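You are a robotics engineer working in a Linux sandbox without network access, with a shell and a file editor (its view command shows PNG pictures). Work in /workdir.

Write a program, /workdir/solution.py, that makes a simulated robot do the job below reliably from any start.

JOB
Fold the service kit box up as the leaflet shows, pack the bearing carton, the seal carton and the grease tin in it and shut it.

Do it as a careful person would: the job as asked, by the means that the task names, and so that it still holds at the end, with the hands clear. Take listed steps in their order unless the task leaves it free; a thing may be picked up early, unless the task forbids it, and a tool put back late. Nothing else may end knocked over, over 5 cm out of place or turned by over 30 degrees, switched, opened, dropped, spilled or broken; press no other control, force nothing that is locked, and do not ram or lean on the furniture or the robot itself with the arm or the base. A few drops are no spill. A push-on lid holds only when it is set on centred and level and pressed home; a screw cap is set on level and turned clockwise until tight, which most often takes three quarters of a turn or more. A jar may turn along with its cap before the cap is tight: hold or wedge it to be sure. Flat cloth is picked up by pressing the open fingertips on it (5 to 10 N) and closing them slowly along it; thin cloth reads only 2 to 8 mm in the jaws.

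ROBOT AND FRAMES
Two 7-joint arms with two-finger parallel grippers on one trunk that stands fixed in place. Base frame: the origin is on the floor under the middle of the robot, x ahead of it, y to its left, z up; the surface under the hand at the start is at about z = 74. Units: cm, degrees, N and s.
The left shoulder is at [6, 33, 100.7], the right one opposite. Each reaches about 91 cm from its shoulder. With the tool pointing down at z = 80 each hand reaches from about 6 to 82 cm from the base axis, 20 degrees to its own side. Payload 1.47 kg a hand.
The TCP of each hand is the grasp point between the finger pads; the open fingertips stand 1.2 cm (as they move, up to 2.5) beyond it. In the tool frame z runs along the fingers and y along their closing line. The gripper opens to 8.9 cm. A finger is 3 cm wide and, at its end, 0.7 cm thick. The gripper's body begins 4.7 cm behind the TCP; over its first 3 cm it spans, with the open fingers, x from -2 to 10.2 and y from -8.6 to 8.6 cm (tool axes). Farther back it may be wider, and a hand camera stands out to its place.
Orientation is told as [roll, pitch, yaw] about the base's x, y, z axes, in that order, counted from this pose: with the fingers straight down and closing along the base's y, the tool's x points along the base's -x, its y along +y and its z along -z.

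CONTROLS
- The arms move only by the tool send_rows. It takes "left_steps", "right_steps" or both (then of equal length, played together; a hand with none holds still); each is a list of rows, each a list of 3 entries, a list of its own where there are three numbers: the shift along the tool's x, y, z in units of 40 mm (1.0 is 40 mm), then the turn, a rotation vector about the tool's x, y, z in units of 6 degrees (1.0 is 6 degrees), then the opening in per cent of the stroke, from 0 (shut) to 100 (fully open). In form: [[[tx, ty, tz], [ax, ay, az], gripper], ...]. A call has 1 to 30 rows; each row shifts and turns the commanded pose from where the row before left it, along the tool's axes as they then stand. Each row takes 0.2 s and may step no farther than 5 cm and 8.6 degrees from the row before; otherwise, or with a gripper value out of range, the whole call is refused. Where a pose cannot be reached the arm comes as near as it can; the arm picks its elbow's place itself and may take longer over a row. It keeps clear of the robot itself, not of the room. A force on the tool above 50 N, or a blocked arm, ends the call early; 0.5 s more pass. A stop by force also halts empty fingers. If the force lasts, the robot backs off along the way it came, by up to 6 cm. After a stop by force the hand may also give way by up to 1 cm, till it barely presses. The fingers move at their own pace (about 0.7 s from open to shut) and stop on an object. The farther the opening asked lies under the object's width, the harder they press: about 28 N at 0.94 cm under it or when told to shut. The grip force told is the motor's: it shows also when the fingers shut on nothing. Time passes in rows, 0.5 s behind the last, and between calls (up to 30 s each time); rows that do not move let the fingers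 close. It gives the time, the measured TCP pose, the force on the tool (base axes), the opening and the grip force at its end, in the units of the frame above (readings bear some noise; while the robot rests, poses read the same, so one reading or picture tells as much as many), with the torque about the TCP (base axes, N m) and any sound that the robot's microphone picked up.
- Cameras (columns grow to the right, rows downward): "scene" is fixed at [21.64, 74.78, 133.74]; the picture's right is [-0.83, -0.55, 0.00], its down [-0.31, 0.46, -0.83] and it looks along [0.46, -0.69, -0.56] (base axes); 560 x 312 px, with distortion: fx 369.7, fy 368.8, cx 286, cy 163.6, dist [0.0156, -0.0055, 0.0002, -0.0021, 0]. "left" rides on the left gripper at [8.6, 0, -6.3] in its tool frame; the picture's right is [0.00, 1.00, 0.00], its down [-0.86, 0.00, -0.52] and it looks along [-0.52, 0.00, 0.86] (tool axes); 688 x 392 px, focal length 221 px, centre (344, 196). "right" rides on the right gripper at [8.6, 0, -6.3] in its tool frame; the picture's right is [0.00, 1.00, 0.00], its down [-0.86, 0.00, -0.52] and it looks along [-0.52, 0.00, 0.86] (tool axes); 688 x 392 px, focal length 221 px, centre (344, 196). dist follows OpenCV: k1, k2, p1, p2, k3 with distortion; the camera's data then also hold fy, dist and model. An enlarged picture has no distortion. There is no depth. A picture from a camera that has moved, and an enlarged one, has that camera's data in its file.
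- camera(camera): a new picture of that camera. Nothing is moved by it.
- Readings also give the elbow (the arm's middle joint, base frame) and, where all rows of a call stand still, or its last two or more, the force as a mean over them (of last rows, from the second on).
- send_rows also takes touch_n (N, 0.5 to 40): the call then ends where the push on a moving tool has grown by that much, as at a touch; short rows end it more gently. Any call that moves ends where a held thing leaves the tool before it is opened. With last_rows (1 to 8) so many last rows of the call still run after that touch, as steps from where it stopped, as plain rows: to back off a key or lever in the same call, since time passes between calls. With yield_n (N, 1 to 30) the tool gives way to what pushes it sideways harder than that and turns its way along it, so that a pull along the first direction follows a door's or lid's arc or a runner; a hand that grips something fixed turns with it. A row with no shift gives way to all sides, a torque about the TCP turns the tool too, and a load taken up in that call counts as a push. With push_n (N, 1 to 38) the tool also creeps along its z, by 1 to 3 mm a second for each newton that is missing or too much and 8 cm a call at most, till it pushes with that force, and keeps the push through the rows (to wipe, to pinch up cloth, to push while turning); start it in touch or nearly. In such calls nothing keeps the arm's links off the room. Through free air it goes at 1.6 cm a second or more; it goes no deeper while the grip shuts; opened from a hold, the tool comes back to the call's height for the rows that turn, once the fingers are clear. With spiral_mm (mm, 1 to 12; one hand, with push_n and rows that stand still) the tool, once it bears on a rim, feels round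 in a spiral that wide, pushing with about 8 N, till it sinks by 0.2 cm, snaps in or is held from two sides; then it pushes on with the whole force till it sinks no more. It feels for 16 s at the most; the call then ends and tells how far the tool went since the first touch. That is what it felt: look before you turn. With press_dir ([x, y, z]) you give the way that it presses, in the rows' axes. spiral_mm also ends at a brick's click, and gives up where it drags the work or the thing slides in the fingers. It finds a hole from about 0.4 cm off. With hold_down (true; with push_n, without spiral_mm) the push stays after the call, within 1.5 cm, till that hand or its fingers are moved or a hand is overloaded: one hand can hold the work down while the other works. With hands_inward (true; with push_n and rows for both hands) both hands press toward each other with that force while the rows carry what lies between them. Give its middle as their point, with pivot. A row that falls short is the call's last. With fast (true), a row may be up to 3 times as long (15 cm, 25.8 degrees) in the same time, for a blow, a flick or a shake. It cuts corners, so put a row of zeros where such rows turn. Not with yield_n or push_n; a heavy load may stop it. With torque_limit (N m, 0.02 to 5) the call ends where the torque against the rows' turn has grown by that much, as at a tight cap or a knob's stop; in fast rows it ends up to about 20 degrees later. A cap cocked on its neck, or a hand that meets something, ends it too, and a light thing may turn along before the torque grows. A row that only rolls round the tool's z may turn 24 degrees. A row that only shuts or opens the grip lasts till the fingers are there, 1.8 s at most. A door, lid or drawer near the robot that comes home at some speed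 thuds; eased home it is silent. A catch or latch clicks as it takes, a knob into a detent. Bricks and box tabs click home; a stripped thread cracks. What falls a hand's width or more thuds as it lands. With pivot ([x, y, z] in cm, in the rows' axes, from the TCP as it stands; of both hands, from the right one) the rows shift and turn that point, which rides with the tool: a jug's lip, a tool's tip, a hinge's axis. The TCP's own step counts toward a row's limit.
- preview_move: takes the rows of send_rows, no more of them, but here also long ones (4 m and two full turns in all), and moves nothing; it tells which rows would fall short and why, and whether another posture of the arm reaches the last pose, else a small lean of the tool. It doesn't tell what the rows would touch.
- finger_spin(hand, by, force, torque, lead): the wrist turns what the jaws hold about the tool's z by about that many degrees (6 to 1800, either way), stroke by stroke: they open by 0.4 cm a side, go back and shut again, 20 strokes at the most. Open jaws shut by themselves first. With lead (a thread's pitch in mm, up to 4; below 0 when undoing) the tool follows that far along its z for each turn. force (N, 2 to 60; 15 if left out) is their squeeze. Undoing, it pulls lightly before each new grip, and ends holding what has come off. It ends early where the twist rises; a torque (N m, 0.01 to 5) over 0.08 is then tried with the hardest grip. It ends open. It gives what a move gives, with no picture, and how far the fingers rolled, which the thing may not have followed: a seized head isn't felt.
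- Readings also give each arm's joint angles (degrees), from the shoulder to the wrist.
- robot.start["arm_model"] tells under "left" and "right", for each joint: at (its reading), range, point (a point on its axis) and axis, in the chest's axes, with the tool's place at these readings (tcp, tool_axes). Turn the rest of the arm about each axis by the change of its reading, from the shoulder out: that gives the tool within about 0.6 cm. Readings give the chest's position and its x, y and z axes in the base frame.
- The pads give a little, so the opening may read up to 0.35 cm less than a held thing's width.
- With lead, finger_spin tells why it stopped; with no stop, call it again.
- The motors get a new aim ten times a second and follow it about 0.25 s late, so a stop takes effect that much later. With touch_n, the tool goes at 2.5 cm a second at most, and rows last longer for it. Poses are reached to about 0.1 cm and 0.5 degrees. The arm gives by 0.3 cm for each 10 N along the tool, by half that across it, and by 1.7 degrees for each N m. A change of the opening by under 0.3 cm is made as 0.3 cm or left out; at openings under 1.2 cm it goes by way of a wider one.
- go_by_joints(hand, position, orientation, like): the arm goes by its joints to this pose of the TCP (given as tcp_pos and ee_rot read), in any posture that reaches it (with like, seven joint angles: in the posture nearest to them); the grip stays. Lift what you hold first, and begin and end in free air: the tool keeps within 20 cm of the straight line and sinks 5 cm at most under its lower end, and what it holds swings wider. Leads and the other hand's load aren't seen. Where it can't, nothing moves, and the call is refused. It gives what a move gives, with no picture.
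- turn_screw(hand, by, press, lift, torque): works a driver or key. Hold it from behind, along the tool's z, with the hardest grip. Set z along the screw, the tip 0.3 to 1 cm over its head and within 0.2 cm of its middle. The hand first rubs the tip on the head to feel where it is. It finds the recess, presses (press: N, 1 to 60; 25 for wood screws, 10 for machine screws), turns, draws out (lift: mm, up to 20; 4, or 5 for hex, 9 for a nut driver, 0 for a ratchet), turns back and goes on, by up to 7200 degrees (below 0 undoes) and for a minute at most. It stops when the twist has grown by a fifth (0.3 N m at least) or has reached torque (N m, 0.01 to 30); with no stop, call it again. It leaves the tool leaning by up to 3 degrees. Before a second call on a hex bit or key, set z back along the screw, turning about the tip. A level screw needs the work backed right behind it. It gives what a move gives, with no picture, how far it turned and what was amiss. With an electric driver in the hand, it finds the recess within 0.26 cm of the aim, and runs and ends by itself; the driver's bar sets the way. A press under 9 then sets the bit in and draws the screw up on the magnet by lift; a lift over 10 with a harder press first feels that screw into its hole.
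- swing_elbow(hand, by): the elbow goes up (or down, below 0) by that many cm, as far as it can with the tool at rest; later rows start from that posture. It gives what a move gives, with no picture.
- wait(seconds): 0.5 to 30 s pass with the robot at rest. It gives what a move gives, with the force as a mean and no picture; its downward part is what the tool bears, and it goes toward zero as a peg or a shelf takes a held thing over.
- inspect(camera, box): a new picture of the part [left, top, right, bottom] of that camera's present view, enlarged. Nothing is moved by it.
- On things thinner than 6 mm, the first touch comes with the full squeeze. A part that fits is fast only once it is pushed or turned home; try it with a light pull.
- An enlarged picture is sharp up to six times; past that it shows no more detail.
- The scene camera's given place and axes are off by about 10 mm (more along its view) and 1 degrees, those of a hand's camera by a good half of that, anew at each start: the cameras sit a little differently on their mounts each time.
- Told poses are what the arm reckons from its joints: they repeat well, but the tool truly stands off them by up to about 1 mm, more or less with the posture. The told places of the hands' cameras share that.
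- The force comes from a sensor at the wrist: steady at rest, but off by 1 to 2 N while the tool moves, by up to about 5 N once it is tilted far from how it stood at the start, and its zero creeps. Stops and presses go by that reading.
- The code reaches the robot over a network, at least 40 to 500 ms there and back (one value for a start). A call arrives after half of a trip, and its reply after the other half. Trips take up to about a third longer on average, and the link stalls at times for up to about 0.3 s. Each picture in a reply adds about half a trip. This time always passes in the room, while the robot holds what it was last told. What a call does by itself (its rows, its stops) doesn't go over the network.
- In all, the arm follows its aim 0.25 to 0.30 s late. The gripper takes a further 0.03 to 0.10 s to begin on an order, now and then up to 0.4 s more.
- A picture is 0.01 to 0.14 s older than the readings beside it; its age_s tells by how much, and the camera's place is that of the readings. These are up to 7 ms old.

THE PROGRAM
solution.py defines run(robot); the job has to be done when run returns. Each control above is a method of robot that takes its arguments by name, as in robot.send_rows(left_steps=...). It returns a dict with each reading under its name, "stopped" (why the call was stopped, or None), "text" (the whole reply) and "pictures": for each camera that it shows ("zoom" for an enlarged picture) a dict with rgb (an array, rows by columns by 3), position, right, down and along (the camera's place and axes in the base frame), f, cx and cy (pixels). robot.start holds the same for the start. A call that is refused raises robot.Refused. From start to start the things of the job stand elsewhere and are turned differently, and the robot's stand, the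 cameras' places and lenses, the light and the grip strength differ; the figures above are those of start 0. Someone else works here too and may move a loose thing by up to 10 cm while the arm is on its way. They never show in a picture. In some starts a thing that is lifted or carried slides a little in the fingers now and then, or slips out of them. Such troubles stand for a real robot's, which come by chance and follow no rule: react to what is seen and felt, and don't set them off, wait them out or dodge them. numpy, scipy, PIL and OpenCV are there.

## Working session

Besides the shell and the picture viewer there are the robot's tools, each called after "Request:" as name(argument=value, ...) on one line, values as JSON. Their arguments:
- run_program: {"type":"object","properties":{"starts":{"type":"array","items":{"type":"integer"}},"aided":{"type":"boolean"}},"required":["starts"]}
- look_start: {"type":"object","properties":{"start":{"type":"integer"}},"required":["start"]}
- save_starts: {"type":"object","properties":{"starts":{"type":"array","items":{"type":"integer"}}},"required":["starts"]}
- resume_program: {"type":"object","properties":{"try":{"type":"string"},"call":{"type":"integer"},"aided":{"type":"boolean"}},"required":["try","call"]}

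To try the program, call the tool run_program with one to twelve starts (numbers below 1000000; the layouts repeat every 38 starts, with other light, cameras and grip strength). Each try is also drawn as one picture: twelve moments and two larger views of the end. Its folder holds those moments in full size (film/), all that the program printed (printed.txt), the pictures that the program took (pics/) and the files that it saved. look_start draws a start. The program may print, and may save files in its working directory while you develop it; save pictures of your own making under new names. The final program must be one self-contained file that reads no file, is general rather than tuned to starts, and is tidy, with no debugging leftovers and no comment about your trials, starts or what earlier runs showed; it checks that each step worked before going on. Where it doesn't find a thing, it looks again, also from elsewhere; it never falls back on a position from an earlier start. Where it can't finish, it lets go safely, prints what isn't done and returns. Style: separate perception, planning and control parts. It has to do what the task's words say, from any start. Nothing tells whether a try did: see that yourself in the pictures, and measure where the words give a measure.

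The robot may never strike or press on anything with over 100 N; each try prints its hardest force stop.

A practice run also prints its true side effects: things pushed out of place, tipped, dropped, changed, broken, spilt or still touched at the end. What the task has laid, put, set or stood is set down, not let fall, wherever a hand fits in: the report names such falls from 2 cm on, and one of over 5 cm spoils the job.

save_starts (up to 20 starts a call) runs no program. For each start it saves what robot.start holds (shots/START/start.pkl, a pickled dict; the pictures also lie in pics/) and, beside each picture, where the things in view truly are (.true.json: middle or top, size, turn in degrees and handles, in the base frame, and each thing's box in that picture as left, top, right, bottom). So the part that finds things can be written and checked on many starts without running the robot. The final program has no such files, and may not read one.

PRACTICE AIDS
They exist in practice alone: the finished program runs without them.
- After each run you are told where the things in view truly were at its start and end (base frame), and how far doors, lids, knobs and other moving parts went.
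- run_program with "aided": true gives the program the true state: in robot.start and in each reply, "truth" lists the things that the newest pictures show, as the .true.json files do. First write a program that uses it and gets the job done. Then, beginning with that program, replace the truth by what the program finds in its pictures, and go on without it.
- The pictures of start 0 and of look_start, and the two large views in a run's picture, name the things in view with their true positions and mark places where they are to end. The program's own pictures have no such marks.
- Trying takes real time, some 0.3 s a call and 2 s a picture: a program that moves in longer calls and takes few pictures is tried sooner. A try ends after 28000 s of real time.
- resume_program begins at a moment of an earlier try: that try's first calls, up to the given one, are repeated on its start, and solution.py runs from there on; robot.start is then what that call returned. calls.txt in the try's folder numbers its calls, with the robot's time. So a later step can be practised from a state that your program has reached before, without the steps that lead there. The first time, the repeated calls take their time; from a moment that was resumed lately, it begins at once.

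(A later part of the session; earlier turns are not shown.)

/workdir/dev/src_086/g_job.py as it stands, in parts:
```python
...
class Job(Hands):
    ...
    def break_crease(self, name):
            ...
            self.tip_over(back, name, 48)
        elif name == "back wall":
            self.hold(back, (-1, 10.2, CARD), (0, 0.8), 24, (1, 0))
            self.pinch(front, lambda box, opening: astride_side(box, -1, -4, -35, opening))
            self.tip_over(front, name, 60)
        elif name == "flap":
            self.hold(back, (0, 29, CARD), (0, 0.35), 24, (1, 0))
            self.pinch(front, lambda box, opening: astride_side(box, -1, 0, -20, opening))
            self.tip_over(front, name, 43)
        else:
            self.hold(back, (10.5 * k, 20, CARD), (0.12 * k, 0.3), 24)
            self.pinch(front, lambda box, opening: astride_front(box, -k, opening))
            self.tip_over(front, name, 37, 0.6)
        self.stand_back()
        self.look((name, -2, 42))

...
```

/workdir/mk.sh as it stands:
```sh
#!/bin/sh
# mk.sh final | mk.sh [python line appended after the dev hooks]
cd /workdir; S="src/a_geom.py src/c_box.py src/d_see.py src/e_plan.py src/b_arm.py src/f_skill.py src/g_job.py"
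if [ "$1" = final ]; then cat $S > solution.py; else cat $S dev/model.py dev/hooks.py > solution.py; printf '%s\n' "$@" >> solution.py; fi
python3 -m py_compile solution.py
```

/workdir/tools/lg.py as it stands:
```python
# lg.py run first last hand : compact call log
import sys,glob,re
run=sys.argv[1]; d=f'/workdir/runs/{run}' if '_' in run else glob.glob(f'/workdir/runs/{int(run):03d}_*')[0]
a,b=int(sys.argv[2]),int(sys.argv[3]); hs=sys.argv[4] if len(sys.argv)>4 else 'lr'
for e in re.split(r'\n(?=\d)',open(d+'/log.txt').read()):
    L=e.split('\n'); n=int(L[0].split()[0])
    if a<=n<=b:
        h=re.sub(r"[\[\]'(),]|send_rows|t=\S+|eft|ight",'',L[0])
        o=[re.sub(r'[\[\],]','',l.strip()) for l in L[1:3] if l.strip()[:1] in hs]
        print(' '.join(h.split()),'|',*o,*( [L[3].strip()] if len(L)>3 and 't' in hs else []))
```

```bash
cd /workdir && for a in 102:473 103:410 107:426 109:381 111:438; do s=${a%:*}; n=${a#*:}; python tools/lg.py 087_start$s $((n-4)) $((n-3)) lrt | sed -E 's/ j=[-0-9 ]+/ /g; s/fS=.*IW=[0-9]+//'; done; for a in 110:443 112:427 97:487; do s=${a%:*}; n=${a#*:}; python tools/lg.py 087_start$s $((n-1)) $n lrt | sed -E 's/ j=[-0-9 ]+/ /g; s/fS=.*IW=[0-9]+//'; done; echo; python tools/lg.py 087_start97 374 384 rt | sed -E 's/ j=[-0-9 ]+/ /g'; python tools/lg.py 087_start97 379 382 l | sed -E 's/ j=[-0-9 ]+/ /g'
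```

```text
469 r 6 | l p=51.39 24.88 76.63 r=19.1 0.4 -178.5 F=0.2 -0.2 23.8 w=0.0 r p=42.92 -5.76 78.34 r=-0.1 -20.2 91.6 F=2.2 0.0 1.6 w=0.27 [52.08 -5.02  1.16]  fW=13 nW=13
470 r 20 | l p=51.44 24.54 76.62 r=19.4 0.5 -178.7 F=2.5 -5.5 22.9 w=0.0 r p=42.69 3.97 96.56 r=0.0 23.9 91.0 F=-0.8 -6.8 6.0 w=0.27 [51.89  1.74  0.92]  LID=3 fW=13 nW=13 FL=43
406 r 6 | l p=49.36 24.34 76.59 r=19.3 0.2 179.1 F=1.3 0.2 22.2 w=0.0 r p=39.73 -6.1 78.25 r=0.1 -19.8 88.9 F=0.3 -0.2 0.2 w=0.29 [48.94 -5.64 -0.98]  fW=14 nW=13
407 r 20 | l p=49.34 24.2 76.61 r=19.4 0.2 179.1 F=1.1 -1.8 23.3 w=0.0 r p=39.86 4.1 96.44 r=0.0 22.9 89.2 F=-1.9 -1.5 -0.1 w=0.32 [49.06  1.6  -1.36]  BW=-2 fW=13 nW=13 FL=42
422 r 6 | l p=49.79 24.89 76.57 r=19.0 -0.3 -177.7 F=-0.6 0.1 24.2 w=0.0 r p=41.92 -6.04 78.29 r=-0.1 -19.9 92.2 F=0.9 0.9 0.6 w=0.32 [51.01 -4.97  2.1 ]  fW=13 nW=13
423 r 20 | l p=49.77 24.7 76.59 r=19.1 -0.3 -177.8 F=-0.1 -3.2 23.7 w=0.0 r p=41.44 4.19 96.51 r=-0.1 23.3 92.2 F=-1.1 -1.5 0.2 w=0.32 [50.69  2.2   1.89]  BW=-2 fW=13 nW=13 FL=43
377 r 6 | l p=54.17 24.36 76.58 r=19.5 -0.1 177.4 F=-0.4 1.2 24.2 w=0.0 r p=43.74 -5.85 78.3 r=-0.2 -20.2 87.7 F=0.1 0.9 0.5 w=0.29 [52.94 -5.56 -2.31]  fW=10 nW=14
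378 r 20 | l p=54.17 24.38 76.67 r=19.5 0.0 177.4 F=-0.3 0.7 23.9 w=0.0 r p=44.17 4.32 96.46 r=-0.1 22.9 87.5 F=0.6 0.4 -0.6 w=0.31 [53.24  1.63 -2.36]  LID=2 fW=10 nW=14 FL=36
434 r 6 | l p=51.63 24.29 76.59 r=19.2 0.1 -179.7 F=0.3 -0.8 23.9 w=0.0 r p=42.67 -6.4 78.29 r=-0.1 -19.9 90.1 F=1.2 0.4 -0.4 w=0.33 [51.81 -5.73 -0.07]  fW=13 nW=13
435 r 20 | l p=51.63 24.06 76.61 r=19.4 0.0 -179.9 F=-0.6 -3.1 24.1 w=0.0 r p=42.56 3.75 96.56 r=-0.2 23.4 90.0 F=-1.1 -3.6 0.7 w=0.33 [51.74  1.4  -0.54]  BW=-2 fW=13 nW=13 FL=42
442 l 6 | l p=43.64 6.25 78.35 r=0.3 -20.1 -93.4 F=0.0 -1.0 -0.9 w=0.31 r p=51.11 -24.88 76.61 r=-19.2 0.1 176.6 F=0.6 1.1 23.3 w=0.0 [52.76  5.02 -3.14]  fW=13 nW=14
443 l 20 stopped in row 20 r hand: the force on the tool passed its limit | l p=43.09 -3.57 96.62 r=0.2 23.9 -93.1 F=-2.5 3.3 1.7 w=0.27 r p=51.09 -24.83 76.82 r=-19.5 0.1 176.6 F=-0.2 -1.8 3.4 w=0.0 [52.36 -1.78 -3.22]  LID=2 fW=13 nW=14 FL=27
426 r 6 | l p=52.72 24.85 76.59 r=19.0 0.1 -179.4 F=-0.4 0.8 23.7 w=0.0 r p=43.85 -5.92 78.36 r=-0.2 -19.8 90.7 F=0.8 1.4 1.3 w=0.32 [53.   -5.12  0.66]  fW=13 nW=13
427 r 20 stopped in row 18 l hand: the force on the tool passed its limit | l p=52.75 24.6 76.78 r=19.3 0.2 -179.6 F=0.2 0.8 3.6 w=0.0 r p=43.88 0.59 93.44 r=0.3 15.3 90.3 F=-0.7 -3.5 2.3 w=0.29 [53.01 -1.09  0.77]  LID=2 fW=13 nW=13 FL=20
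486 r 6 | l p=54.33 24.95 76.55 r=19.2 0.2 -179.3 F=1.3 -1.7 23.2 w=0.0 r p=45.69 -5.76 78.26 r=0.0 -20.0 90.6 F=-0.6 1.8 0.6 w=0.32 [54.81 -5.17  0.75]  fW=14 nW=13
487 r 20 stopped in row 20 l hand: the force on the tool passed its limit | l p=54.41 24.81 76.77 r=19.4 0.0 -179.4 F=-0.7 -0.8 2.2 w=0.0 r p=45.82 2.6 95.28 r=0.0 20.2 90.4 F=-0.9 -3.3 2.5 w=0.32 [55.06  0.55  0.68]  fW=14 nW=13 FL=26

374 r 3 | r p=54.81 -12.36 78.42 r=-0.2 0.2 -179.3 F=-1.4 -1.0 7.4 w=2.76 [54.72 -5.54  0.83] fS=90 nS=90 fFE=90 nFE=90 fBE=81 nBE=82 FW=90 WT=98 IW=39
375 r 3 | r p=54.85 -12.5 77.88 r=-0.1 0.3 -179.3 F=1.3 0.5 6.0 w=2.48 [54.72 -5.54  0.83] fS=90 nS=90 fFE=90 nFE=90 fBE=81 nBE=82 FW=90 WT=98 IW=50
376 r 3 | r p=54.69 -12.48 77.0 r=-0.3 0.1 -179.3 F=-2.3 -0.1 4.0 w=2.64 [54.72 -5.54  0.83] fS=90 nS=90 fFE=89 nFE=89 fBE=81 nBE=82 FW=88 WT=98 IW=55
377 r 3 | r p=54.71 -12.52 76.93 r=-0.2 0.1 -179.2 F=-2.3 0.1 2.5 w=2.52 [54.72 -5.54  0.83] fS=90 nS=90 fFE=89 nFE=89 fBE=81 nBE=82 FW=89 WT=98 IW=57
378 r 3 | r p=54.71 -12.6 76.95 r=-0.6 0.1 -179.2 F=-0.6 2.8 0.3 w=2.44 [54.72 -5.54  0.83] fS=90 nS=90 fFE=89 nFE=89 fBE=81 nBE=82 FW=88 WT=97 IW=60
379 r 3 | r p=54.72 -12.77 77.07 r=-0.7 0.0 -179.2 F=0.6 3.8 -0.7 w=2.08 [54.72 -5.56  0.83] fS=90 nS=90 fFE=89 nFE=89 fBE=81 nBE=82 FW=88 WT=86 IW=76
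380 r 3 | r p=54.75 -12.98 77.11 r=-0.5 -0.1 -179.2 F=-0.8 2.9 -1.7 w=1.68 [54.72 -5.56  0.83] fS=90 nS=90 fFE=89 nFE=89 fBE=81 nBE=82 FW=88 WT=76 IW=92
381 r 3 stopped in row 3 l hand: the force on the tool passed its limit a | r p=54.9 -13.24 77.34 r=0.1 0.1 -179.1 F=0.1 0.7 2.5 w=0.96 [54.78 -5.54  0.83] fS=90 nS=90 fFE=90 nFE=90 fBE=81 nBE=82 FW=90 WT=80 IW=100
382 r 3 | r p=54.77 -13.33 77.15 r=0.0 0.1 -179.2 F=0.3 0.4 0.3 w=1.84 [54.78 -5.54  0.83] fS=90 nS=90 fFE=90 nFE=90 fBE=81 nBE=82 FW=89 WT=81 IW=98
383 r 3 | r p=54.78 -13.33 83.12 r=0.0 0.1 -179.2 F=0.3 0.4 0.2 w=1.84 [54.78 -5.54  0.83] fS=90 nS=90 fFE=90 nFE=90 fBE=81 nBE=82 FW=89 WT=81 IW=98
384 r 2 | r p=54.76 -13.3 87.82 r=0.0 0.1 -179.1 F=0.3 0.3 0.1 w=1.84 [54.78 -5.54  0.83] fS=90 nS=90 fFE=90 nFE=90 fBE=81 nBE=82 FW=89 WT=81 IW=98
379 r 3 | l p=54.57 -1.91 77.02 r=-0.1 -21.8 -89.1 F=-0.9 -0.4 29.5 w=0.0 
380 r 3 | l p=54.58 -1.92 77.04 r=-0.1 -21.8 -89.0 F=-1.0 -0.6 29.6 w=0.0 
381 r 3 stopped in row 3 l hand: the force on the tool passed its limit a | l p=54.57 -1.82 77.04 r=-0.1 -21.8 -89.0 F=-1.6 1.1 2.0 w=0.0 
382 r 3 | l p=54.6 -1.91 77.07 r=0.0 -21.9 -89.1 F=-0.6 -0.8 2.0 w=0.0 
```

```bash
cd /workdir && for d in runs/087_* runs/075_* runs/071_* runs/067_*; do echo "$(basename $d) $(grep -E "^(tip_over|lift)@[0-9]+ FL" $d/dev.txt | sed -E 's/@[0-9]+ FL//; s/ +/ /g' | tr '\n' ';')  W: $(grep -E "^(tip_over|lift)@[0-9]+ [fn]W" $d/dev.txt | sed -E 's/.*=//' | tr '\n' ' ')"; done | grep FL | sed 's/tip_over 43 | FL=/t/g; s/lift [0-9]* | FL=/l/g'
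```

```text
087_start100 t14 ;l44 ;  W: 13  13  40  40  
087_start102 t20 ;l44 ;  W: 13  13  42  40  
087_start103 t18 ;l46 ;  W: 13  14  41  40  
087_start107 t19 ;l45 ;  W: 13  13  41  40  
087_start109 t17 ;l45 ;  W: 14  10  42  40  
087_start110 t16 ;l45 ;  W: 14  13  42  41  
087_start111 t18 ;l45 ;  W: 13  13  40  40  
087_start112 t14 ;l40 ;  W: 13  13  44  39  
087_start80 t16 ;l45 ;  W: 14  13  43  40  
087_start97 t17 ;l44 ;  W: 13  14  40  43  
075_start84 t17 ;l45 ;  W: 14  13  44  39  
075_start86 t16 ;l42 ;  W: 13  13  42  39  
075_start87 t18 ;l45 ;  W: 13  13  41  40  
075_start88 t17 ;l44 ;  W: 13  13  44  40  
075_start90 t18 ;l44 ;  W: 14  13  42  40  
075_start92 t12 ;l44 ;  W: 13  13  40  41  
075_start93 t18 ;l46 ;  W: 13  13  42  40  
075_start94 t18 ;l46 ;  W: 14  13  42  40  
075_start95 t19 ;l46 ;  W: 14  14  44  40  
075_start96 t7 ;t4 ;t13 ;l46 ;  W: 13  13  43  40  
071_start113 t19 ;l44 ;l50 ;  W: 14  13  40  40  43  
071_start76 t18 ;l46 ;  W: 13  13  43  40  
071_start77 t18 ;l45 ;  W: 13  13  43  40  
071_start78 t14 ;l43 ;  W: 14  13  44  40  
071_start79 t18 ;l44 ;  W: 13  13  44  38  
071_start81 t16 ;l45 ;  W: 13  13  12  42  41  
071_start83 t18 ;l37 ;  W: 13  13  42  40  
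071_start84 t20 ;l46 ;  W: 14  14  42  42  
071_start85 t13 ;l44 ;  W: 14  14  41  42  
071_start91 t17 ;l45 ;  W: 13  13  41  41  
071_start98 t16 ;l44 ;  W: 13  13  44  40  
067_start15 t19 ;l47 ;  W: 14  13  14  42  40  
067_start17 t19 ;l46 ;  W: 13  14  43  39  
067_start21 t18 ;l44 ;  W: 13  13  46  38  
067_start25 t19 ;l45 ;  W: 13  14  42  40  
067_start27 t19 ;l47 ;  W: 13  13  40  42  
067_start31 t16 ;l45 ;  W: -0  13  14  42  42  
067_start32 t18 ;l41 ;  W: 13  13  42  40  
067_start34 t18 ;l40 ;  W: 13  13  43  39  
067_start35 t21 ;l48 ;  W: 14  14  44  40  
067_start37 t17 ;l45 ;  W: 14  13  41  41  
067_start4 t18 ;l42 ;  W: 14  13  41  39  
```

```bash
cd /workdir && grep -n "tip_over(front, name, 43)" src/*.py && sed -i 's/self.tip_over(front, name, 43)/self.tip_over(front, name, 35)/' src/g_job.py && ./mk.sh final && diff solution.py dev/sol_086.py
```

```text
src/g_job.py:107:            self.tip_over(front, name, 43)
1721c1721
<             self.tip_over(front, name, 35)
---
>             self.tip_over(front, name, 43)
```

Request:
run_program(starts=[114,115,116,117,118,119,120,121,122,123,124,125])

```text
start 114: the program ran to its end; ended at 1267 s after 702 calls; force stops 0; side effects: none; picture: runs/088_start114/film.png
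truly, at the start (base frame, cm): service kit box middle [62.7, -1.0, 74.1], turned -16.0 degrees; bearing carton middle [73.8, -20.1, 74.8], turned -1.0 degrees; service kit box inside top [62.7, -0.9, 74.3], turned -16.0 degrees; seal carton middle [60.1, -33.5, 74.8], turned -165.0 degrees; grease tin middle [65.6, 46.7, 74.9], turned -20.0 degrees; service kit box inner wall middle [58.6, -14.9, 74.1], turned to 0.0 degrees (shut 90.0, open 0.0); service kit box wall top middle [59.2, -12.8, 74.1], turned to 0.0 degrees (shut 90.0, open 0.0); service kit box front wall middle [59.8, -10.7, 74.1], turned to -0.0 degrees (shut 90.0, open 0.0); service kit box left front ear middle [49.2, -7.7, 74.1], turned to 0.0 degrees (shut 90.0, open 0.0); service kit box left back ear middle [54.9, 11.7, 74.1], turned to 0.0 degrees (shut 90.0, open 0.0); service kit box right front ear middle [70.4, -13.9, 74.1], turned to 0.0 degrees (shut 90.0, open 0.0); service kit box left lid wing middle [58.6, 20.9, 74.1], turned to 0.0 degrees (shut 90.0, open 0.0); service kit box left side middle [52.1, 2.1, 74.1], turned to 0.0 degrees (shut 90.0, open 0.0); service kit box back wall middle [65.5, 8.6, 74.1], turned to -0.0 degrees (shut 90.0, open 0.0); service kit box right side middle [73.3, -4.2, 74.1], turned to 0.0 degrees (shut 90.0, open 0.0); service kit box lid middle [68.2, 17.8, 74.1], turned to 0.0 degrees (shut 90.0, open 0.0)
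truly, at the end (base frame, cm): service kit box inside top [56.6, -5.6, 74.3], turned -3.0 degrees; service kit box wall top middle [56.2, -13.6, 78.0], turned to 90.8 degrees (shut 90.0, open 0.0); service kit box front wall middle [56.2, -14.0, 76.1], turned to 89.2 degrees (shut 90.0, open 0.0); service kit box inner wall middle [56.2, -13.3, 76.1], turned to 88.2 degrees (shut 90.0, open 0.0); service kit box lid middle [56.6, -5.2, 77.6], turned to 94.4 degrees (shut 90.0, open 0.0); service kit box right side middle [65.8, -6.2, 76.1], turned to 89.3 degrees (shut 90.0, open 0.0); service kit box left side middle [47.4, -5.4, 76.1], turned to 89.9 degrees (shut 90.0, open 0.0); service kit box back wall middle [57.0, 2.4, 76.1], turned to 88.1 degrees (shut 90.0, open 0.0); leaflet middle [94.4, 15.8, 87.3], turned -88.0 degrees
truly, parts that move: service kit box inner wall turns from 90 (shut) to 0 (open) degrees: 0 at the start, 0 to 101.2 on the way, 88.2 at the end; service kit box wall top turns from 90 (shut) to 0 (open) degrees: 0 at the start, 0 to 98.3 on the way, 90.8 at the end; service kit box front wall turns from 90 (shut) to 0 (open) degrees: -0 at the start, -0 to 90.7 on the way, 89.2 at the end; service kit box left front ear turns from 90 (shut) to 0 (open) degrees: 0 at the start, -78.9 to 158 on the way, 89.5 at the end; service kit box left back ear turns from 90 (shut) to 0 (open) degrees: 0 at the start, -78.9 to 159.8 on the way, 89.3 at the end; service kit box right front ear turns from 90 (shut) to 0 (open) degrees: 0 at the start, -78.9 to 158 on the way, 89.5 at the end; service kit box left lid wing turns from 90 (shut) to 0 (open) degrees: 0 at the start, 0 to 172 on the way, 101.1 at the end; service kit box left side turns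 from 90 (shut) to 0 (open) degrees: 0 at the start, 0 to 160.7 on the way, 89.9 at the end
The box is folded, packed and shut.

start 115: the program ran to its end; ended at 1142 s after 623 calls; force stops 0; side effects: none; picture: runs/088_start115/film.png
truly, at the start (base frame, cm): service kit box middle [50.1, 6.2, 74.1], turned -14.0 degrees; bearing carton middle [59.9, -13.0, 74.8], turned -159.0 degrees; service kit box inside top [50.2, 6.3, 74.3], turned -14.0 degrees; seal carton middle [62.4, -33.3, 74.8], turned 139.0 degrees; grease tin middle [58.2, 42.0, 74.9], turned -3.0 degrees; service kit box inner wall middle [46.7, -7.9, 74.1], turned to 0.0 degrees (shut 90.0, open 0.0); service kit box wall top middle [47.2, -5.8, 74.1], turned to 0.0 degrees (shut 90.0, open 0.0); service kit box front wall middle [47.7, -3.6, 74.1], turned to -0.0 degrees (shut 90.0, open 0.0); service kit box left front ear middle [37.0, -1.1, 74.1], turned to 0.0 degrees (shut 90.0, open 0.0); service kit box right front ear middle [58.5, -6.3, 74.1], turned to 0.0 degrees (shut 90.0, open 0.0); service kit box left back ear middle [41.8, 18.5, 74.1], turned to 0.0 degrees (shut 90.0, open 0.0); service kit box left lid wing middle [45.0, 27.9, 74.1], turned to 0.0 degrees (shut 90.0, open 0.0); service kit box back wall middle [52.5, 16.0, 74.1], turned to -0.0 degrees (shut 90.0, open 0.0); service kit box left side middle [39.4, 8.8, 74.1], turned to 0.0 degrees (shut 90.0, open 0.0); service kit box lid middle [54.8, 25.2, 74.1], turned to 0.0 degrees (shut 90.0, open 0.0); service kit box right side middle [60.9, 3.6, 74.1], turned to 0.0 degrees (shut 90.0, open 0.0)
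truly, at the end (base frame, cm): service kit box inside top [51.8, -4.3, 74.3], turned -4.0 degrees; service kit box wall top middle [51.3, -12.3, 77.9], turned to 91.5 degrees (shut 90.0, open 0.0); service kit box front wall middle [51.2, -12.6, 76.1], turned to 89.2 degrees (shut 90.0, open 0.0); service kit box inner wall middle [51.3, -11.9, 76.1], turned to 87.5 degrees (shut 90.0, open 0.0); service kit box lid middle [51.8, -3.8, 77.6], turned to 94.4 degrees (shut 90.0, open 0.0); service kit box right side middle [60.9, -5.1, 76.1], turned to 89.3 degrees (shut 90.0, open 0.0); service kit box left lid wing middle [43.4, -3.4, 76.2], turned to 101.4 degrees (shut 90.0, open 0.0); service kit box left side middle [42.7, -3.8, 76.1], turned to 89.9 degrees (shut 90.0, open 0.0); service kit box back wall middle [52.4, 3.8, 76.1], turned to 88.0 degrees (shut 90.0, open 0.0); leaflet middle [80.5, -2.2, 87.3], turned -84.0 degrees
truly, parts that move: service kit box inner wall turns from 90 (shut) to 0 (open) degrees: 0 at the start, -1.2 to 108.9 on the way, 87.5 at the end; service kit box wall top turns from 90 (shut) to 0 (open) degrees: 0 at the start, 0 to 98.3 on the way, 91.5 at the end; service kit box front wall turns from 90 (shut) to 0 (open) degrees: -0 at the start, -0 to 90.7 on the way, 89.2 at the end; service kit box left front ear turns from 90 (shut) to 0 (open) degrees: 0 at the start, -78.9 to 158.2 on the way, 89.5 at the end; service kit box right front ear turns from 90 (shut) to 0 (open) degrees: 0 at the start, -78.9 to 158.3 on the way, 89.5 at the end; service kit box left back ear turns from 90 (shut) to 0 (open) degrees: 0 at the start, -78.9 to 156.7 on the way, 89.3 at the end; service kit box left lid wing turns from 90 (shut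) to 0 (open) degrees: 0 at the start, -0.1 to 172 on the way, 101.4 at the end; service kit box back wall turns from 90 (shut) to 0 (open) degrees: -0 at the start, -1.3 to 90.7 on the way, 88 at the end
The box is folded, packed and shut.

start 116: the program ran to its end; ended at 1440 s after 680 calls; force stops 0; side effects: none; picture: runs/088_start116/film.png
truly, at the start (base frame, cm): service kit box middle [63.9, -2.2, 74.1], turned 22.0 degrees; bearing carton middle [56.1, -35.2, 74.8], turned -24.0 degrees; service kit box inside top [63.8, -2.1, 74.3], turned 22.0 degrees; seal carton middle [64.2, -29.0, 74.8], turned 71.0 degrees; grease tin middle [58.2, 38.0, 74.9], turned 140.0 degrees; service kit box left lid wing middle [46.9, 12.3, 74.1], turned to 0.0 degrees (shut 90.0, open 0.0); service kit box left back ear middle [49.9, 2.8, 74.1], turned to 0.0 degrees (shut 90.0, open 0.0); service kit box lid middle [56.4, 15.9, 74.1], turned to 0.0 degrees (shut 90.0, open 0.0); service kit box lid flap middle [52.9, 24.3, 74.1], turned to 0.0 degrees (shut 90.0, open 0.0); service kit box back wall middle [60.0, 7.1, 74.1], turned to -0.0 degrees (shut 90.0, open 0.0); service kit box left front ear middle [57.6, -15.9, 74.1], turned to 0.0 degrees (shut 90.0, open 0.0); service kit box left side middle [53.7, -6.5, 74.1], turned to 0.0 degrees (shut 90.0, open 0.0); service kit box right lid wing middle [65.7, 20.0, 74.1], turned to 0.0 degrees (shut 90.0, open 0.0); service kit box right back ear middle [70.3, 11.2, 74.1], turned to 0.0 degrees (shut 90.0, open 0.0); service kit box front wall middle [67.7, -11.6, 74.1], turned to -0.0 degrees (shut 90.0, open 0.0); service kit box wall top middle [68.6, -13.6, 74.1], turned to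 0.0 degrees (shut 90.0, open 0.0)
truly, at the end (base frame, cm): service kit box inside top [56.5, -5.4, 74.3], turned 1.0 degrees; service kit box wall top middle [56.6, -13.5, 77.9], turned to 92.2 degrees (shut 90.0, open 0.0); service kit box front wall middle [56.6, -13.8, 76.1], turned to 89.2 degrees (shut 90.0, open 0.0); service kit box inner wall middle [56.6, -13.1, 76.1], turned to 86.7 degrees (shut 90.0, open 0.0); service kit box lid middle [56.5, -4.9, 77.6], turned to 95.5 degrees (shut 90.0, open 0.0); service kit box left side middle [47.3, -5.7, 76.1], turned to 89.6 degrees (shut 90.0, open 0.0); service kit box right side middle [65.6, -5.5, 76.1], turned to 90.4 degrees (shut 90.0, open 0.0); service kit box back wall middle [56.4, 2.7, 76.1], turned to 86.9 degrees (shut 90.0, open 0.0); leaflet middle [90.6, 18.1, 87.3], turned -93.0 degrees
truly, parts that move: service kit box left lid wing turns from 90 (shut) to 0 (open) degrees: 0 at the start, -0.1 to 172 on the way, 101.5 at the end; service kit box left back ear turns from 90 (shut) to 0 (open) degrees: 0 at the start, -78.9 to 157.9 on the way, 89.2 at the end; service kit box lid turns from 90 (shut) to 0 (open) degrees: 0 at the start, -1.2 to 95.6 on the way, 95.5 at the end; service kit box lid flap turns from 90 (shut) to 0 (open) degrees: 0 at the start, -0.1 to 96.5 on the way, 83.8 at the end; service kit box back wall turns from 90 (shut) to 0 (open) degrees: -0 at the start, -2 to 90.7 on the way, 86.9 at the end; service kit box left front ear turns from 90 (shut) to 0 (open) degrees: 0 at the start, -78.9 to 157.4 on the way, 89.5 at the end; service kit box left side turns from 90 (shut) to 0 (open) degrees: 0 at the start, 0 to 160.6 on the way, 89.6 at the end; service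 kit box right lid wing turns from 90 (shut) to 0 (open) degrees: 0 at the start, -0.1 to 172 on the way, 100.2 at the end
The box is folded, packed and shut.

start 117: the program ran to its end; ended at 1394 s after 676 calls; force stops 1, the hardest at 50 N; side effects: none; picture: runs/088_start117/film.png
truly, at the start (base frame, cm): service kit box middle [65.4, -19.8, 74.1], turned 1.0 degrees; bearing carton middle [45.9, -44.0, 74.8], turned 171.0 degrees; service kit box inside top [65.4, -19.6, 74.3], turned 1.0 degrees; seal carton middle [53.8, -41.2, 74.8], turned -75.0 degrees; grease tin middle [56.9, 16.1, 74.9], turned 59.0 degrees; service kit box left lid wing middle [54.9, -0.1, 74.1], turned to 0.0 degrees (shut 90.0, open 0.0); service kit box left back ear middle [54.2, -10.0, 74.1], turned to 0.0 degrees (shut 90.0, open 0.0); service kit box lid flap middle [64.9, 8.9, 74.1], turned to 0.0 degrees (shut 90.0, open 0.0); service kit box left front ear middle [54.6, -30.2, 74.1], turned to 0.0 degrees (shut 90.0, open 0.0); service kit box lid middle [65.1, -0.2, 74.1], turned to 0.0 degrees (shut 90.0, open 0.0); service kit box left side middle [54.3, -20.0, 74.1], turned to 0.0 degrees (shut 90.0, open 0.0); service kit box back wall middle [65.2, -9.7, 74.1], turned to -0.0 degrees (shut 90.0, open 0.0); service kit box inner wall middle [65.7, -34.3, 74.1], turned to 0.0 degrees (shut 90.0, open 0.0); service kit box wall top middle [65.6, -32.1, 74.1], turned to 0.0 degrees (shut 90.0, open 0.0); service kit box front wall middle [65.6, -29.9, 74.1], turned to -0.0 degrees (shut 90.0, open 0.0); service kit box right lid wing middle [75.2, 0.3, 74.1], turned to 0.0 degrees (shut 90.0, open 0.0)
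truly, at the end (base frame, cm): service kit box inside top [56.1, -5.3, 74.3], turned -1.0 degrees; service kit box wall top middle [56.0, -13.3, 77.9], turned to 93.4 degrees (shut 90.0, open 0.0); service kit box front wall middle [56.0, -13.7, 76.1], turned to 89.2 degrees (shut 90.0, open 0.0); service kit box inner wall middle [56.0, -13.0, 76.0], turned to 85.5 degrees (shut 90.0, open 0.0); service kit box lid middle [56.2, -4.8, 77.6], turned to 95.5 degrees (shut 90.0, open 0.0); service kit box left side middle [47.0, -5.4, 76.1], turned to 89.5 degrees (shut 90.0, open 0.0); service kit box right side middle [65.3, -5.6, 76.1], turned to 89.6 degrees (shut 90.0, open 0.0); service kit box back wall middle [56.3, 2.8, 76.1], turned to 86.9 degrees (shut 90.0, open 0.0); leaflet middle [96.2, -19.3, 87.3], turned -104.0 degrees
truly, parts that move: service kit box left lid wing turns from 90 (shut) to 0 (open) degrees: 0 at the start, -0.1 to 172 on the way, 101.5 at the end; service kit box left back ear turns from 90 (shut) to 0 (open) degrees: 0 at the start, -78.9 to 156.4 on the way, 89.2 at the end; service kit box lid flap turns from 90 (shut) to 0 (open) degrees: 0 at the start, -0.1 to 98.2 on the way, 83.8 at the end; service kit box left front ear turns from 90 (shut) to 0 (open) degrees: 0 at the start, -78.9 to 157.3 on the way, 89.5 at the end; service kit box lid turns from 90 (shut) to 0 (open) degrees: 0 at the start, -1.2 to 95.5 on the way, 95.5 at the end; service kit box left side turns from 90 (shut) to 0 (open) degrees: 0 at the start, 0 to 160.8 on the way, 89.5 at the end; service kit box back wall turns from 90 (shut) to 0 (open) degrees: -0 at the start, -1 to 90.7 on the way, 86.9 at the end; service kit box inner wall turns from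 90 (shut) to 0 (open) degrees: 0 at the start, -0.1 to 108.8 on the way, 85.5 at the end
The box is folded, packed and shut.

start 118: the program ran to its end; ended at 1344 s after 678 calls; force stops 0; side effects: none; picture: runs/088_start118/film.png
truly, at the start (base frame, cm): service kit box middle [51.9, 21.7, 74.1], turned 178.0 degrees; bearing carton middle [73.1, -5.1, 74.8], turned -107.0 degrees; service kit box inside top [51.9, 21.5, 74.3], turned 178.0 degrees; seal carton middle [71.2, -20.7, 74.8], turned -147.0 degrees; grease tin middle [73.3, 5.9, 74.9], turned -154.0 degrees; service kit box lid flap middle [51.0, -7.0, 74.1], turned to 0.0 degrees (shut 90.0, open 0.0); service kit box right side middle [40.9, 22.1, 74.1], turned to 0.0 degrees (shut 90.0, open 0.0); service kit box right lid wing middle [41.1, 2.2, 74.1], turned to 0.0 degrees (shut 90.0, open 0.0); service kit box front wall middle [52.3, 31.8, 74.1], turned to -0.0 degrees (shut 90.0, open 0.0); service kit box right front ear middle [41.3, 32.2, 74.1], turned to 0.0 degrees (shut 90.0, open 0.0); service kit box lid middle [51.3, 2.1, 74.1], turned to 0.0 degrees (shut 90.0, open 0.0); service kit box wall top middle [52.4, 34.0, 74.1], turned to 0.0 degrees (shut 90.0, open 0.0); service kit box inner wall middle [52.4, 36.2, 74.1], turned to 0.0 degrees (shut 90.0, open 0.0); service kit box right back ear middle [40.6, 12.1, 74.1], turned to 0.0 degrees (shut 90.0, open 0.0); service kit box back wall middle [51.6, 11.6, 74.1], turned to -0.0 degrees (shut 90.0, open 0.0); service kit box left side middle [63.0, 21.3, 74.1], turned to 0.0 degrees (shut 90.0, open 0.0)
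truly, at the end (base frame, cm): service kit box inside top [53.8, 6.9, 74.3], turned -175.0 degrees; service kit box wall top middle [53.1, 14.9, 77.9], turned to 92.5 degrees (shut 90.0, open 0.0); service kit box front wall middle [53.1, 15.3, 76.1], turned to 89.2 degrees (shut 90.0, open 0.0); service kit box inner wall middle [53.2, 14.6, 76.1], turned to 86.4 degrees (shut 90.0, open 0.0); service kit box lid middle [53.9, 6.5, 77.6], turned to 94.6 degrees (shut 90.0, open 0.0); service kit box left side middle [62.9, 7.9, 76.1], turned to 89.4 degrees (shut 90.0, open 0.0); service kit box right side middle [44.7, 6.3, 76.1], turned to 89.5 degrees (shut 90.0, open 0.0); service kit box back wall middle [54.5, -1.1, 76.1], turned to 87.9 degrees (shut 90.0, open 0.0)
truly, parts that move: service kit box lid flap turns from 90 (shut) to 0 (open) degrees: 0 at the start, -0.1 to 101.3 on the way, 85 at the end; service kit box right side turns from 90 (shut) to 0 (open) degrees: 0 at the start, 0 to 160.7 on the way, 89.5 at the end; service kit box right lid wing turns from 90 (shut) to 0 (open) degrees: 0 at the start, -0.1 to 172 on the way, 101.1 at the end; service kit box front wall turns from 90 (shut) to 0 (open) degrees: -0 at the start, -0 to 90.7 on the way, 89.2 at the end; service kit box right front ear turns from 90 (shut) to 0 (open) degrees: 0 at the start, -78.9 to 157.6 on the way, 89.5 at the end; service kit box lid turns from 90 (shut) to 0 (open) degrees: 0 at the start, -1 to 94.6 on the way, 94.6 at the end; service kit box wall top turns from 90 (shut) to 0 (open) degrees: 0 at the start, 0 to 98.3 on the way, 92.5 at the end; service kit box inner wall turns from 90 (shut) to 0 (open) degrees: 0 at the start, -1.4 to 109 on the way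, 86.4 at the end
The box is folded, packed and shut.

start 119: the program ran to its end; ended at 1064 s after 602 calls; force stops 0; side effects: none; picture: runs/088_start119/film.png
truly, at the start (base frame, cm): service kit box middle [53.4, -17.4, 74.1], turned 11.0 degrees; bearing carton middle [73.8, -18.8, 74.8], turned 169.0 degrees; service kit box inside top [53.4, -17.2, 74.3], turned 11.0 degrees; seal carton middle [46.8, -46.6, 74.8], turned -31.0 degrees; grease tin middle [61.0, 26.1, 74.9], turned 27.0 degrees; service kit box left lid wing middle [39.6, 0.2, 74.1], turned to 0.0 degrees (shut 90.0, open 0.0); service kit box lid middle [49.6, 1.9, 74.1], turned to 0.0 degrees (shut 90.0, open 0.0); service kit box lid flap middle [47.9, 10.8, 74.1], turned to 0.0 degrees (shut 90.0, open 0.0); service kit box left back ear middle [40.6, -9.7, 74.1], turned to 0.0 degrees (shut 90.0, open 0.0); service kit box back wall middle [51.5, -7.5, 74.1], turned to -0.0 degrees (shut 90.0, open 0.0); service kit box left front ear middle [44.5, -29.5, 74.1], turned to 0.0 degrees (shut 90.0, open 0.0); service kit box left side middle [42.5, -19.5, 74.1], turned to 0.0 degrees (shut 90.0, open 0.0); service kit box right lid wing middle [59.5, 4.1, 74.1], turned to 0.0 degrees (shut 90.0, open 0.0); service kit box front wall middle [55.3, -27.3, 74.1], turned to -0.0 degrees (shut 90.0, open 0.0); service kit box wall top middle [55.7, -29.5, 74.1], turned to 0.0 degrees (shut 90.0, open 0.0); service kit box inner wall middle [56.2, -31.6, 74.1], turned to 0.0 degrees (shut 90.0, open 0.0)
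truly, at the end (base frame, cm): service kit box inside top [52.9, -6.5, 74.3], turned 0.0 degrees; service kit box wall top middle [52.9, -14.5, 77.9], turned to 93.9 degrees (shut 90.0, open 0.0); service kit box front wall middle [52.9, -14.8, 76.1], turned to 89.2 degrees (shut 90.0, open 0.0); service kit box inner wall middle [52.9, -14.1, 76.0], turned to 85.3 degrees (shut 90.0, open 0.0); service kit box lid middle [52.9, -5.9, 77.6], turned to 95.5 degrees (shut 90.0, open 0.0); service kit box left side middle [43.8, -6.6, 76.1], turned to 89.6 degrees (shut 90.0, open 0.0); service kit box right side middle [62.1, -6.6, 76.1], turned to 90.1 degrees (shut 90.0, open 0.0); service kit box back wall middle [53.0, 1.6, 76.1], turned to 86.9 degrees (shut 90.0, open 0.0); leaflet middle [90.8, -16.1, 87.3], turned -90.0 degrees
truly, parts that move: service kit box left lid wing turns from 90 (shut) to 0 (open) degrees: 0 at the start, -0.1 to 172 on the way, 100.7 at the end; service kit box lid turns from 90 (shut) to 0 (open) degrees: 0 at the start, -1.2 to 95.5 on the way, 95.5 at the end; service kit box lid flap turns from 90 (shut) to 0 (open) degrees: 0 at the start, -0.1 to 102.6 on the way, 83.5 at the end; service kit box left back ear turns from 90 (shut) to 0 (open) degrees: 0 at the start, -78.9 to 158.2 on the way, 89.2 at the end; service kit box back wall turns from 90 (shut) to 0 (open) degrees: -0 at the start, -1.2 to 90.7 on the way, 86.9 at the end; service kit box left front ear turns from 90 (shut) to 0 (open) degrees: 0 at the start, -78.9 to 159.8 on the way, 89.5 at the end; service kit box left side turns from 90 (shut) to 0 (open) degrees: 0 at the start, 0 to 160.8 on the way, 89.6 at the end; service kit box right lid wing turns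 from 90 (shut) to 0 (open) degrees: 0 at the start, -0.1 to 172 on the way, 100.8 at the end
The box is folded, packed and shut.

start 120: the program ran to its end; ended at 1109 s after 622 calls; force stops 0; side effects: none; picture: runs/088_start120/film.png
truly, at the start (base frame, cm): service kit box middle [61.8, -0.9, 74.1], turned 173.0 degrees; bearing carton middle [70.1, -46.4, 74.8], turned -78.0 degrees; service kit box inside top [61.7, -1.0, 74.3], turned 173.0 degrees; seal carton middle [41.8, -37.9, 74.8], turned 120.0 degrees; grease tin middle [69.9, 29.2, 74.9], turned -166.0 degrees; service kit box right front ear middle [52.0, 10.6, 74.1], turned to 0.0 degrees (shut 90.0, open 0.0); service kit box right side middle [50.8, 0.5, 74.1], turned to 0.0 degrees (shut 90.0, open 0.0); service kit box right lid wing middle [49.3, -19.4, 74.1], turned to 0.0 degrees (shut 90.0, open 0.0); service kit box wall top middle [63.3, 11.4, 74.1], turned to 0.0 degrees (shut 90.0, open 0.0); service kit box inner wall middle [63.5, 13.5, 74.1], turned to 0.0 degrees (shut 90.0, open 0.0); service kit box front wall middle [63.0, 9.1, 74.1], turned to -0.0 degrees (shut 90.0, open 0.0); service kit box right back ear middle [49.6, -9.4, 74.1], turned to 0.0 degrees (shut 90.0, open 0.0); service kit box lid flap middle [58.3, -29.4, 74.1], turned to 0.0 degrees (shut 90.0, open 0.0); service kit box lid middle [59.4, -20.3, 74.1], turned to 0.0 degrees (shut 90.0, open 0.0); service kit box back wall middle [60.5, -10.9, 74.1], turned to -0.0 degrees (shut 90.0, open 0.0); service kit box left front ear middle [74.0, 7.9, 74.1], turned to 0.0 degrees (shut 90.0, open 0.0)
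truly, at the end (base frame, cm): service kit box inside top [53.9, 5.2, 74.3], turned -179.0 degrees; service kit box wall top middle [53.7, 13.2, 77.9], turned to 92.0 degrees (shut 90.0, open 0.0); service kit box front wall middle [53.7, 13.6, 76.1], turned to 89.2 degrees (shut 90.0, open 0.0); service kit box inner wall middle [53.7, 12.9, 76.1], turned to 87.0 degrees (shut 90.0, open 0.0); service kit box lid middle [54.0, 4.8, 77.6], turned to 94.3 degrees (shut 90.0, open 0.0); service kit box left side middle [63.1, 5.6, 76.1], turned to 89.3 degrees (shut 90.0, open 0.0); service kit box right side middle [44.8, 5.1, 76.1], turned to 89.9 degrees (shut 90.0, open 0.0); service kit box back wall middle [54.2, -2.8, 76.1], turned to 88.2 degrees (shut 90.0, open 0.0); leaflet middle [88.3, -1.1, 87.3], turned -100.0 degrees
truly, parts that move: service kit box right front ear turns from 90 (shut) to 0 (open) degrees: 0 at the start, -78.9 to 157.7 on the way, 89.5 at the end; service kit box right side turns from 90 (shut) to 0 (open) degrees: 0 at the start, 0 to 160.7 on the way, 89.9 at the end; service kit box right lid wing turns from 90 (shut) to 0 (open) degrees: 0 at the start, 0 to 172 on the way, 100.9 at the end; service kit box wall top turns from 90 (shut) to 0 (open) degrees: 0 at the start, 0 to 98.4 on the way, 92 at the end; service kit box inner wall turns from 90 (shut) to 0 (open) degrees: 0 at the start, -1.4 to 109.1 on the way, 87 at the end; service kit box front wall turns from 90 (shut) to 0 (open) degrees: -0 at the start, -0 to 90.7 on the way, 89.2 at the end; service kit box right back ear turns from 90 (shut) to 0 (open) degrees: 0 at the start, -78.9 to 156.8 on the way, 89.4 at the end; service kit box lid flap turns from 90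 (shut) to 0 (open) degrees: 0 at the start, -0.1 to 101 on the way, 85.4 at the end
The box is folded, packed and shut.

start 121: the program ran to its end; ended at 1081 s after 630 calls; force stops 0; side effects: none; picture: runs/088_start121/film.png
truly, at the start (base frame, cm): service kit box middle [51.8, 0.1, 74.1], turned 18.0 degrees; bearing carton middle [62.3, -24.8, 74.8], turned 40.0 degrees; service kit box inside top [51.8, 0.2, 74.3], turned 18.0 degrees; seal carton middle [53.3, -22.7, 74.8], turned 141.0 degrees; grease tin middle [59.9, 34.4, 74.9], turned 180.0 degrees; service kit box lid middle [45.9, 18.8, 74.1], turned to 0.0 degrees (shut 90.0, open 0.0); service kit box left lid wing middle [36.1, 16.0, 74.1], turned to 0.0 degrees (shut 90.0, open 0.0); service kit box lid flap middle [43.1, 27.5, 74.1], turned to 0.0 degrees (shut 90.0, open 0.0); service kit box back wall middle [48.8, 9.7, 74.1], turned to -0.0 degrees (shut 90.0, open 0.0); service kit box left back ear middle [38.3, 6.3, 74.1], turned to 0.0 degrees (shut 90.0, open 0.0); service kit box left front ear middle [44.4, -13.0, 74.1], turned to 0.0 degrees (shut 90.0, open 0.0); service kit box right lid wing middle [55.4, 22.1, 74.1], turned to 0.0 degrees (shut 90.0, open 0.0); service kit box right back ear middle [59.3, 12.9, 74.1], turned to 0.0 degrees (shut 90.0, open 0.0); service kit box inner wall middle [56.2, -13.8, 74.1], turned to 0.0 degrees (shut 90.0, open 0.0); service kit box wall top middle [55.6, -11.7, 74.1], turned to 0.0 degrees (shut 90.0, open 0.0); service kit box left side middle [41.3, -3.3, 74.1], turned to 0.0 degrees (shut 90.0, open 0.0)
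truly, at the end (base frame, cm): service kit box inside top [47.3, -4.6, 74.3], turned 3.0 degrees; service kit box wall top middle [47.7, -12.6, 77.9], turned to 91.5 degrees (shut 90.0, open 0.0); service kit box front wall middle [47.7, -12.9, 76.1], turned to 89.2 degrees (shut 90.0, open 0.0); service kit box inner wall middle [47.7, -12.2, 76.1], turned to 87.4 degrees (shut 90.0, open 0.0); service kit box lid middle [47.3, -4.2, 77.6], turned to 93.9 degrees (shut 90.0, open 0.0); service kit box left side middle [38.2, -5.2, 76.1], turned to 89.7 degrees (shut 90.0, open 0.0); service kit box right side middle [56.5, -4.3, 76.1], turned to 89.3 degrees (shut 90.0, open 0.0); service kit box back wall middle [46.9, 3.4, 76.1], turned to 88.5 degrees (shut 90.0, open 0.0); leaflet middle [77.1, 6.3, 87.3], turned -86.0 degrees
truly, parts that move: service kit box lid turns from 90 (shut) to 0 (open) degrees: 0 at the start, -1.2 to 93.9 on the way, 93.9 at the end; service kit box left lid wing turns from 90 (shut) to 0 (open) degrees: 0 at the start, 0 to 172 on the way, 100.7 at the end; service kit box lid flap turns from 90 (shut) to 0 (open) degrees: 0 at the start, -0.1 to 99.5 on the way, 85.8 at the end; service kit box back wall turns from 90 (shut) to 0 (open) degrees: -0 at the start, -1.6 to 90.7 on the way, 88.5 at the end; service kit box left back ear turns from 90 (shut) to 0 (open) degrees: 0 at the start, -78.9 to 156.6 on the way, 89.4 at the end; service kit box left front ear turns from 90 (shut) to 0 (open) degrees: 0 at the start, -78.9 to 159.6 on the way, 89.5 at the end; service kit box right lid wing turns from 90 (shut) to 0 (open) degrees: 0 at the start, -0.1 to 172 on the way, 100.8 at the end; service kit box right back ear turns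 from 90 (shut) to 0 (open) degrees: 0 at the start, -78.9 to 158.9 on the way, 89.3 at the end
The box is folded, packed and shut.

start 122: the program ran to its end; ended at 1086 s after 608 calls; force stops 0; side effects: none; picture: runs/088_start122/film.png
truly, at the start (base frame, cm): service kit box middle [66.6, -0.2, 74.1], turned 7.0 degrees; bearing carton middle [62.8, -33.6, 74.8], turned -179.0 degrees; service kit box inside top [66.5, 0.0, 74.3], turned 7.0 degrees; seal carton middle [48.1, -2.3, 74.8], turned -153.0 degrees; grease tin middle [60.0, 35.4, 74.9], turned 43.0 degrees; service kit box left lid wing middle [54.1, 18.3, 74.1], turned to 0.0 degrees (shut 90.0, open 0.0); service kit box left back ear middle [54.4, 8.4, 74.1], turned to 0.0 degrees (shut 90.0, open 0.0); service kit box left front ear middle [56.8, -11.7, 74.1], turned to 0.0 degrees (shut 90.0, open 0.0); service kit box left side middle [55.6, -1.6, 74.1], turned to 0.0 degrees (shut 90.0, open 0.0); service kit box lid middle [64.2, 19.3, 74.1], turned to 0.0 degrees (shut 90.0, open 0.0); service kit box back wall middle [65.3, 9.8, 74.1], turned to -0.0 degrees (shut 90.0, open 0.0); service kit box lid flap middle [63.0, 28.3, 74.1], turned to 0.0 degrees (shut 90.0, open 0.0); service kit box front wall middle [67.8, -10.2, 74.1], turned to -0.0 degrees (shut 90.0, open 0.0); service kit box wall top middle [68.1, -12.4, 74.1], turned to 0.0 degrees (shut 90.0, open 0.0); service kit box inner wall middle [68.3, -14.6, 74.1], turned to 0.0 degrees (shut 90.0, open 0.0); service kit box right lid wing middle [74.2, 20.8, 74.1], turned to 0.0 degrees (shut 90.0, open 0.0)
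truly, at the end (base frame, cm): service kit box middle [55.5, -5.7, 74.1], turned 0.0 degrees; service kit box inside top [55.5, -5.6, 74.3], turned 0.0 degrees; service kit box wall top middle [55.5, -13.6, 77.9], turned to 93.8 degrees (shut 90.0, open 0.0); service kit box front wall middle [55.5, -13.9, 76.1], turned to 89.2 degrees (shut 90.0, open 0.0); service kit box inner wall middle [55.5, -13.2, 76.0], turned to 85.3 degrees (shut 90.0, open 0.0); service kit box lid middle [55.5, -5.0, 77.6], turned to 95.5 degrees (shut 90.0, open 0.0); service kit box left side middle [46.4, -5.8, 76.1], turned to 89.8 degrees (shut 90.0, open 0.0); service kit box right side middle [64.7, -5.7, 76.1], turned to 89.6 degrees (shut 90.0, open 0.0); service kit box back wall middle [55.5, 2.5, 76.1], turned to 86.9 degrees (shut 90.0, open 0.0)
truly, parts that move: service kit box left lid wing turns from 90 (shut) to 0 (open) degrees: 0 at the start, -0.1 to 172 on the way, 99.7 at the end; service kit box left back ear turns from 90 (shut) to 0 (open) degrees: 0 at the start, -78.9 to 158.7 on the way, 89.2 at the end; service kit box left front ear turns from 90 (shut) to 0 (open) degrees: 0 at the start, -78.9 to 156.9 on the way, 89.5 at the end; service kit box left side turns from 90 (shut) to 0 (open) degrees: 0 at the start, -0.1 to 160.8 on the way, 89.8 at the end; service kit box lid turns from 90 (shut) to 0 (open) degrees: 0 at the start, -1 to 95.5 on the way, 95.5 at the end; service kit box back wall turns from 90 (shut) to 0 (open) degrees: -0 at the start, -1.5 to 90.7 on the way, 86.9 at the end; service kit box lid flap turns from 90 (shut) to 0 (open) degrees: 0 at the start, -0.1 to 99.1 on the way, 83.6 at the end; service kit box front wall turns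 from 90 (shut) to 0 (open) degrees: -0 at the start, -0 to 90.7 on the way, 89.2 at the end
The box is folded, packed and shut.

start 123: the program ran to its end; ended at 799 s after 461 calls; force stops 0; side effects: none; picture: runs/088_start123/film.png
truly, at the start (base frame, cm): service kit box middle [50.3, -4.5, 74.1], turned 12.0 degrees; bearing carton middle [48.1, -34.4, 74.8], turned 75.0 degrees; service kit box inside top [50.2, -4.3, 74.3], turned 12.0 degrees; seal carton middle [45.6, -26.7, 74.8], turned 13.0 degrees; grease tin middle [69.2, 13.4, 74.9], turned 9.0 degrees; service kit box lid middle [46.2, 14.7, 74.1], turned to 0.0 degrees (shut 90.0, open 0.0); service kit box left front ear middle [41.6, -16.7, 74.1], turned to 0.0 degrees (shut 90.0, open 0.0); service kit box left lid wing middle [36.3, 12.9, 74.1], turned to 0.0 degrees (shut 90.0, open 0.0); service kit box back wall middle [48.2, 5.4, 74.1], turned to -0.0 degrees (shut 90.0, open 0.0); service kit box lid flap middle [44.3, 23.6, 74.1], turned to 0.0 degrees (shut 90.0, open 0.0); service kit box inner wall middle [53.3, -18.7, 74.1], turned to 0.0 degrees (shut 90.0, open 0.0); service kit box left back ear middle [37.4, 3.0, 74.1], turned to 0.0 degrees (shut 90.0, open 0.0); service kit box right lid wing middle [56.1, 17.1, 74.1], turned to 0.0 degrees (shut 90.0, open 0.0); service kit box wall top middle [52.8, -16.5, 74.1], turned to 0.0 degrees (shut 90.0, open 0.0); service kit box front wall middle [52.3, -14.3, 74.1], turned to -0.0 degrees (shut 90.0, open 0.0); service kit box right back ear middle [59.0, 7.6, 74.1], turned to 0.0 degrees (shut 90.0, open 0.0)
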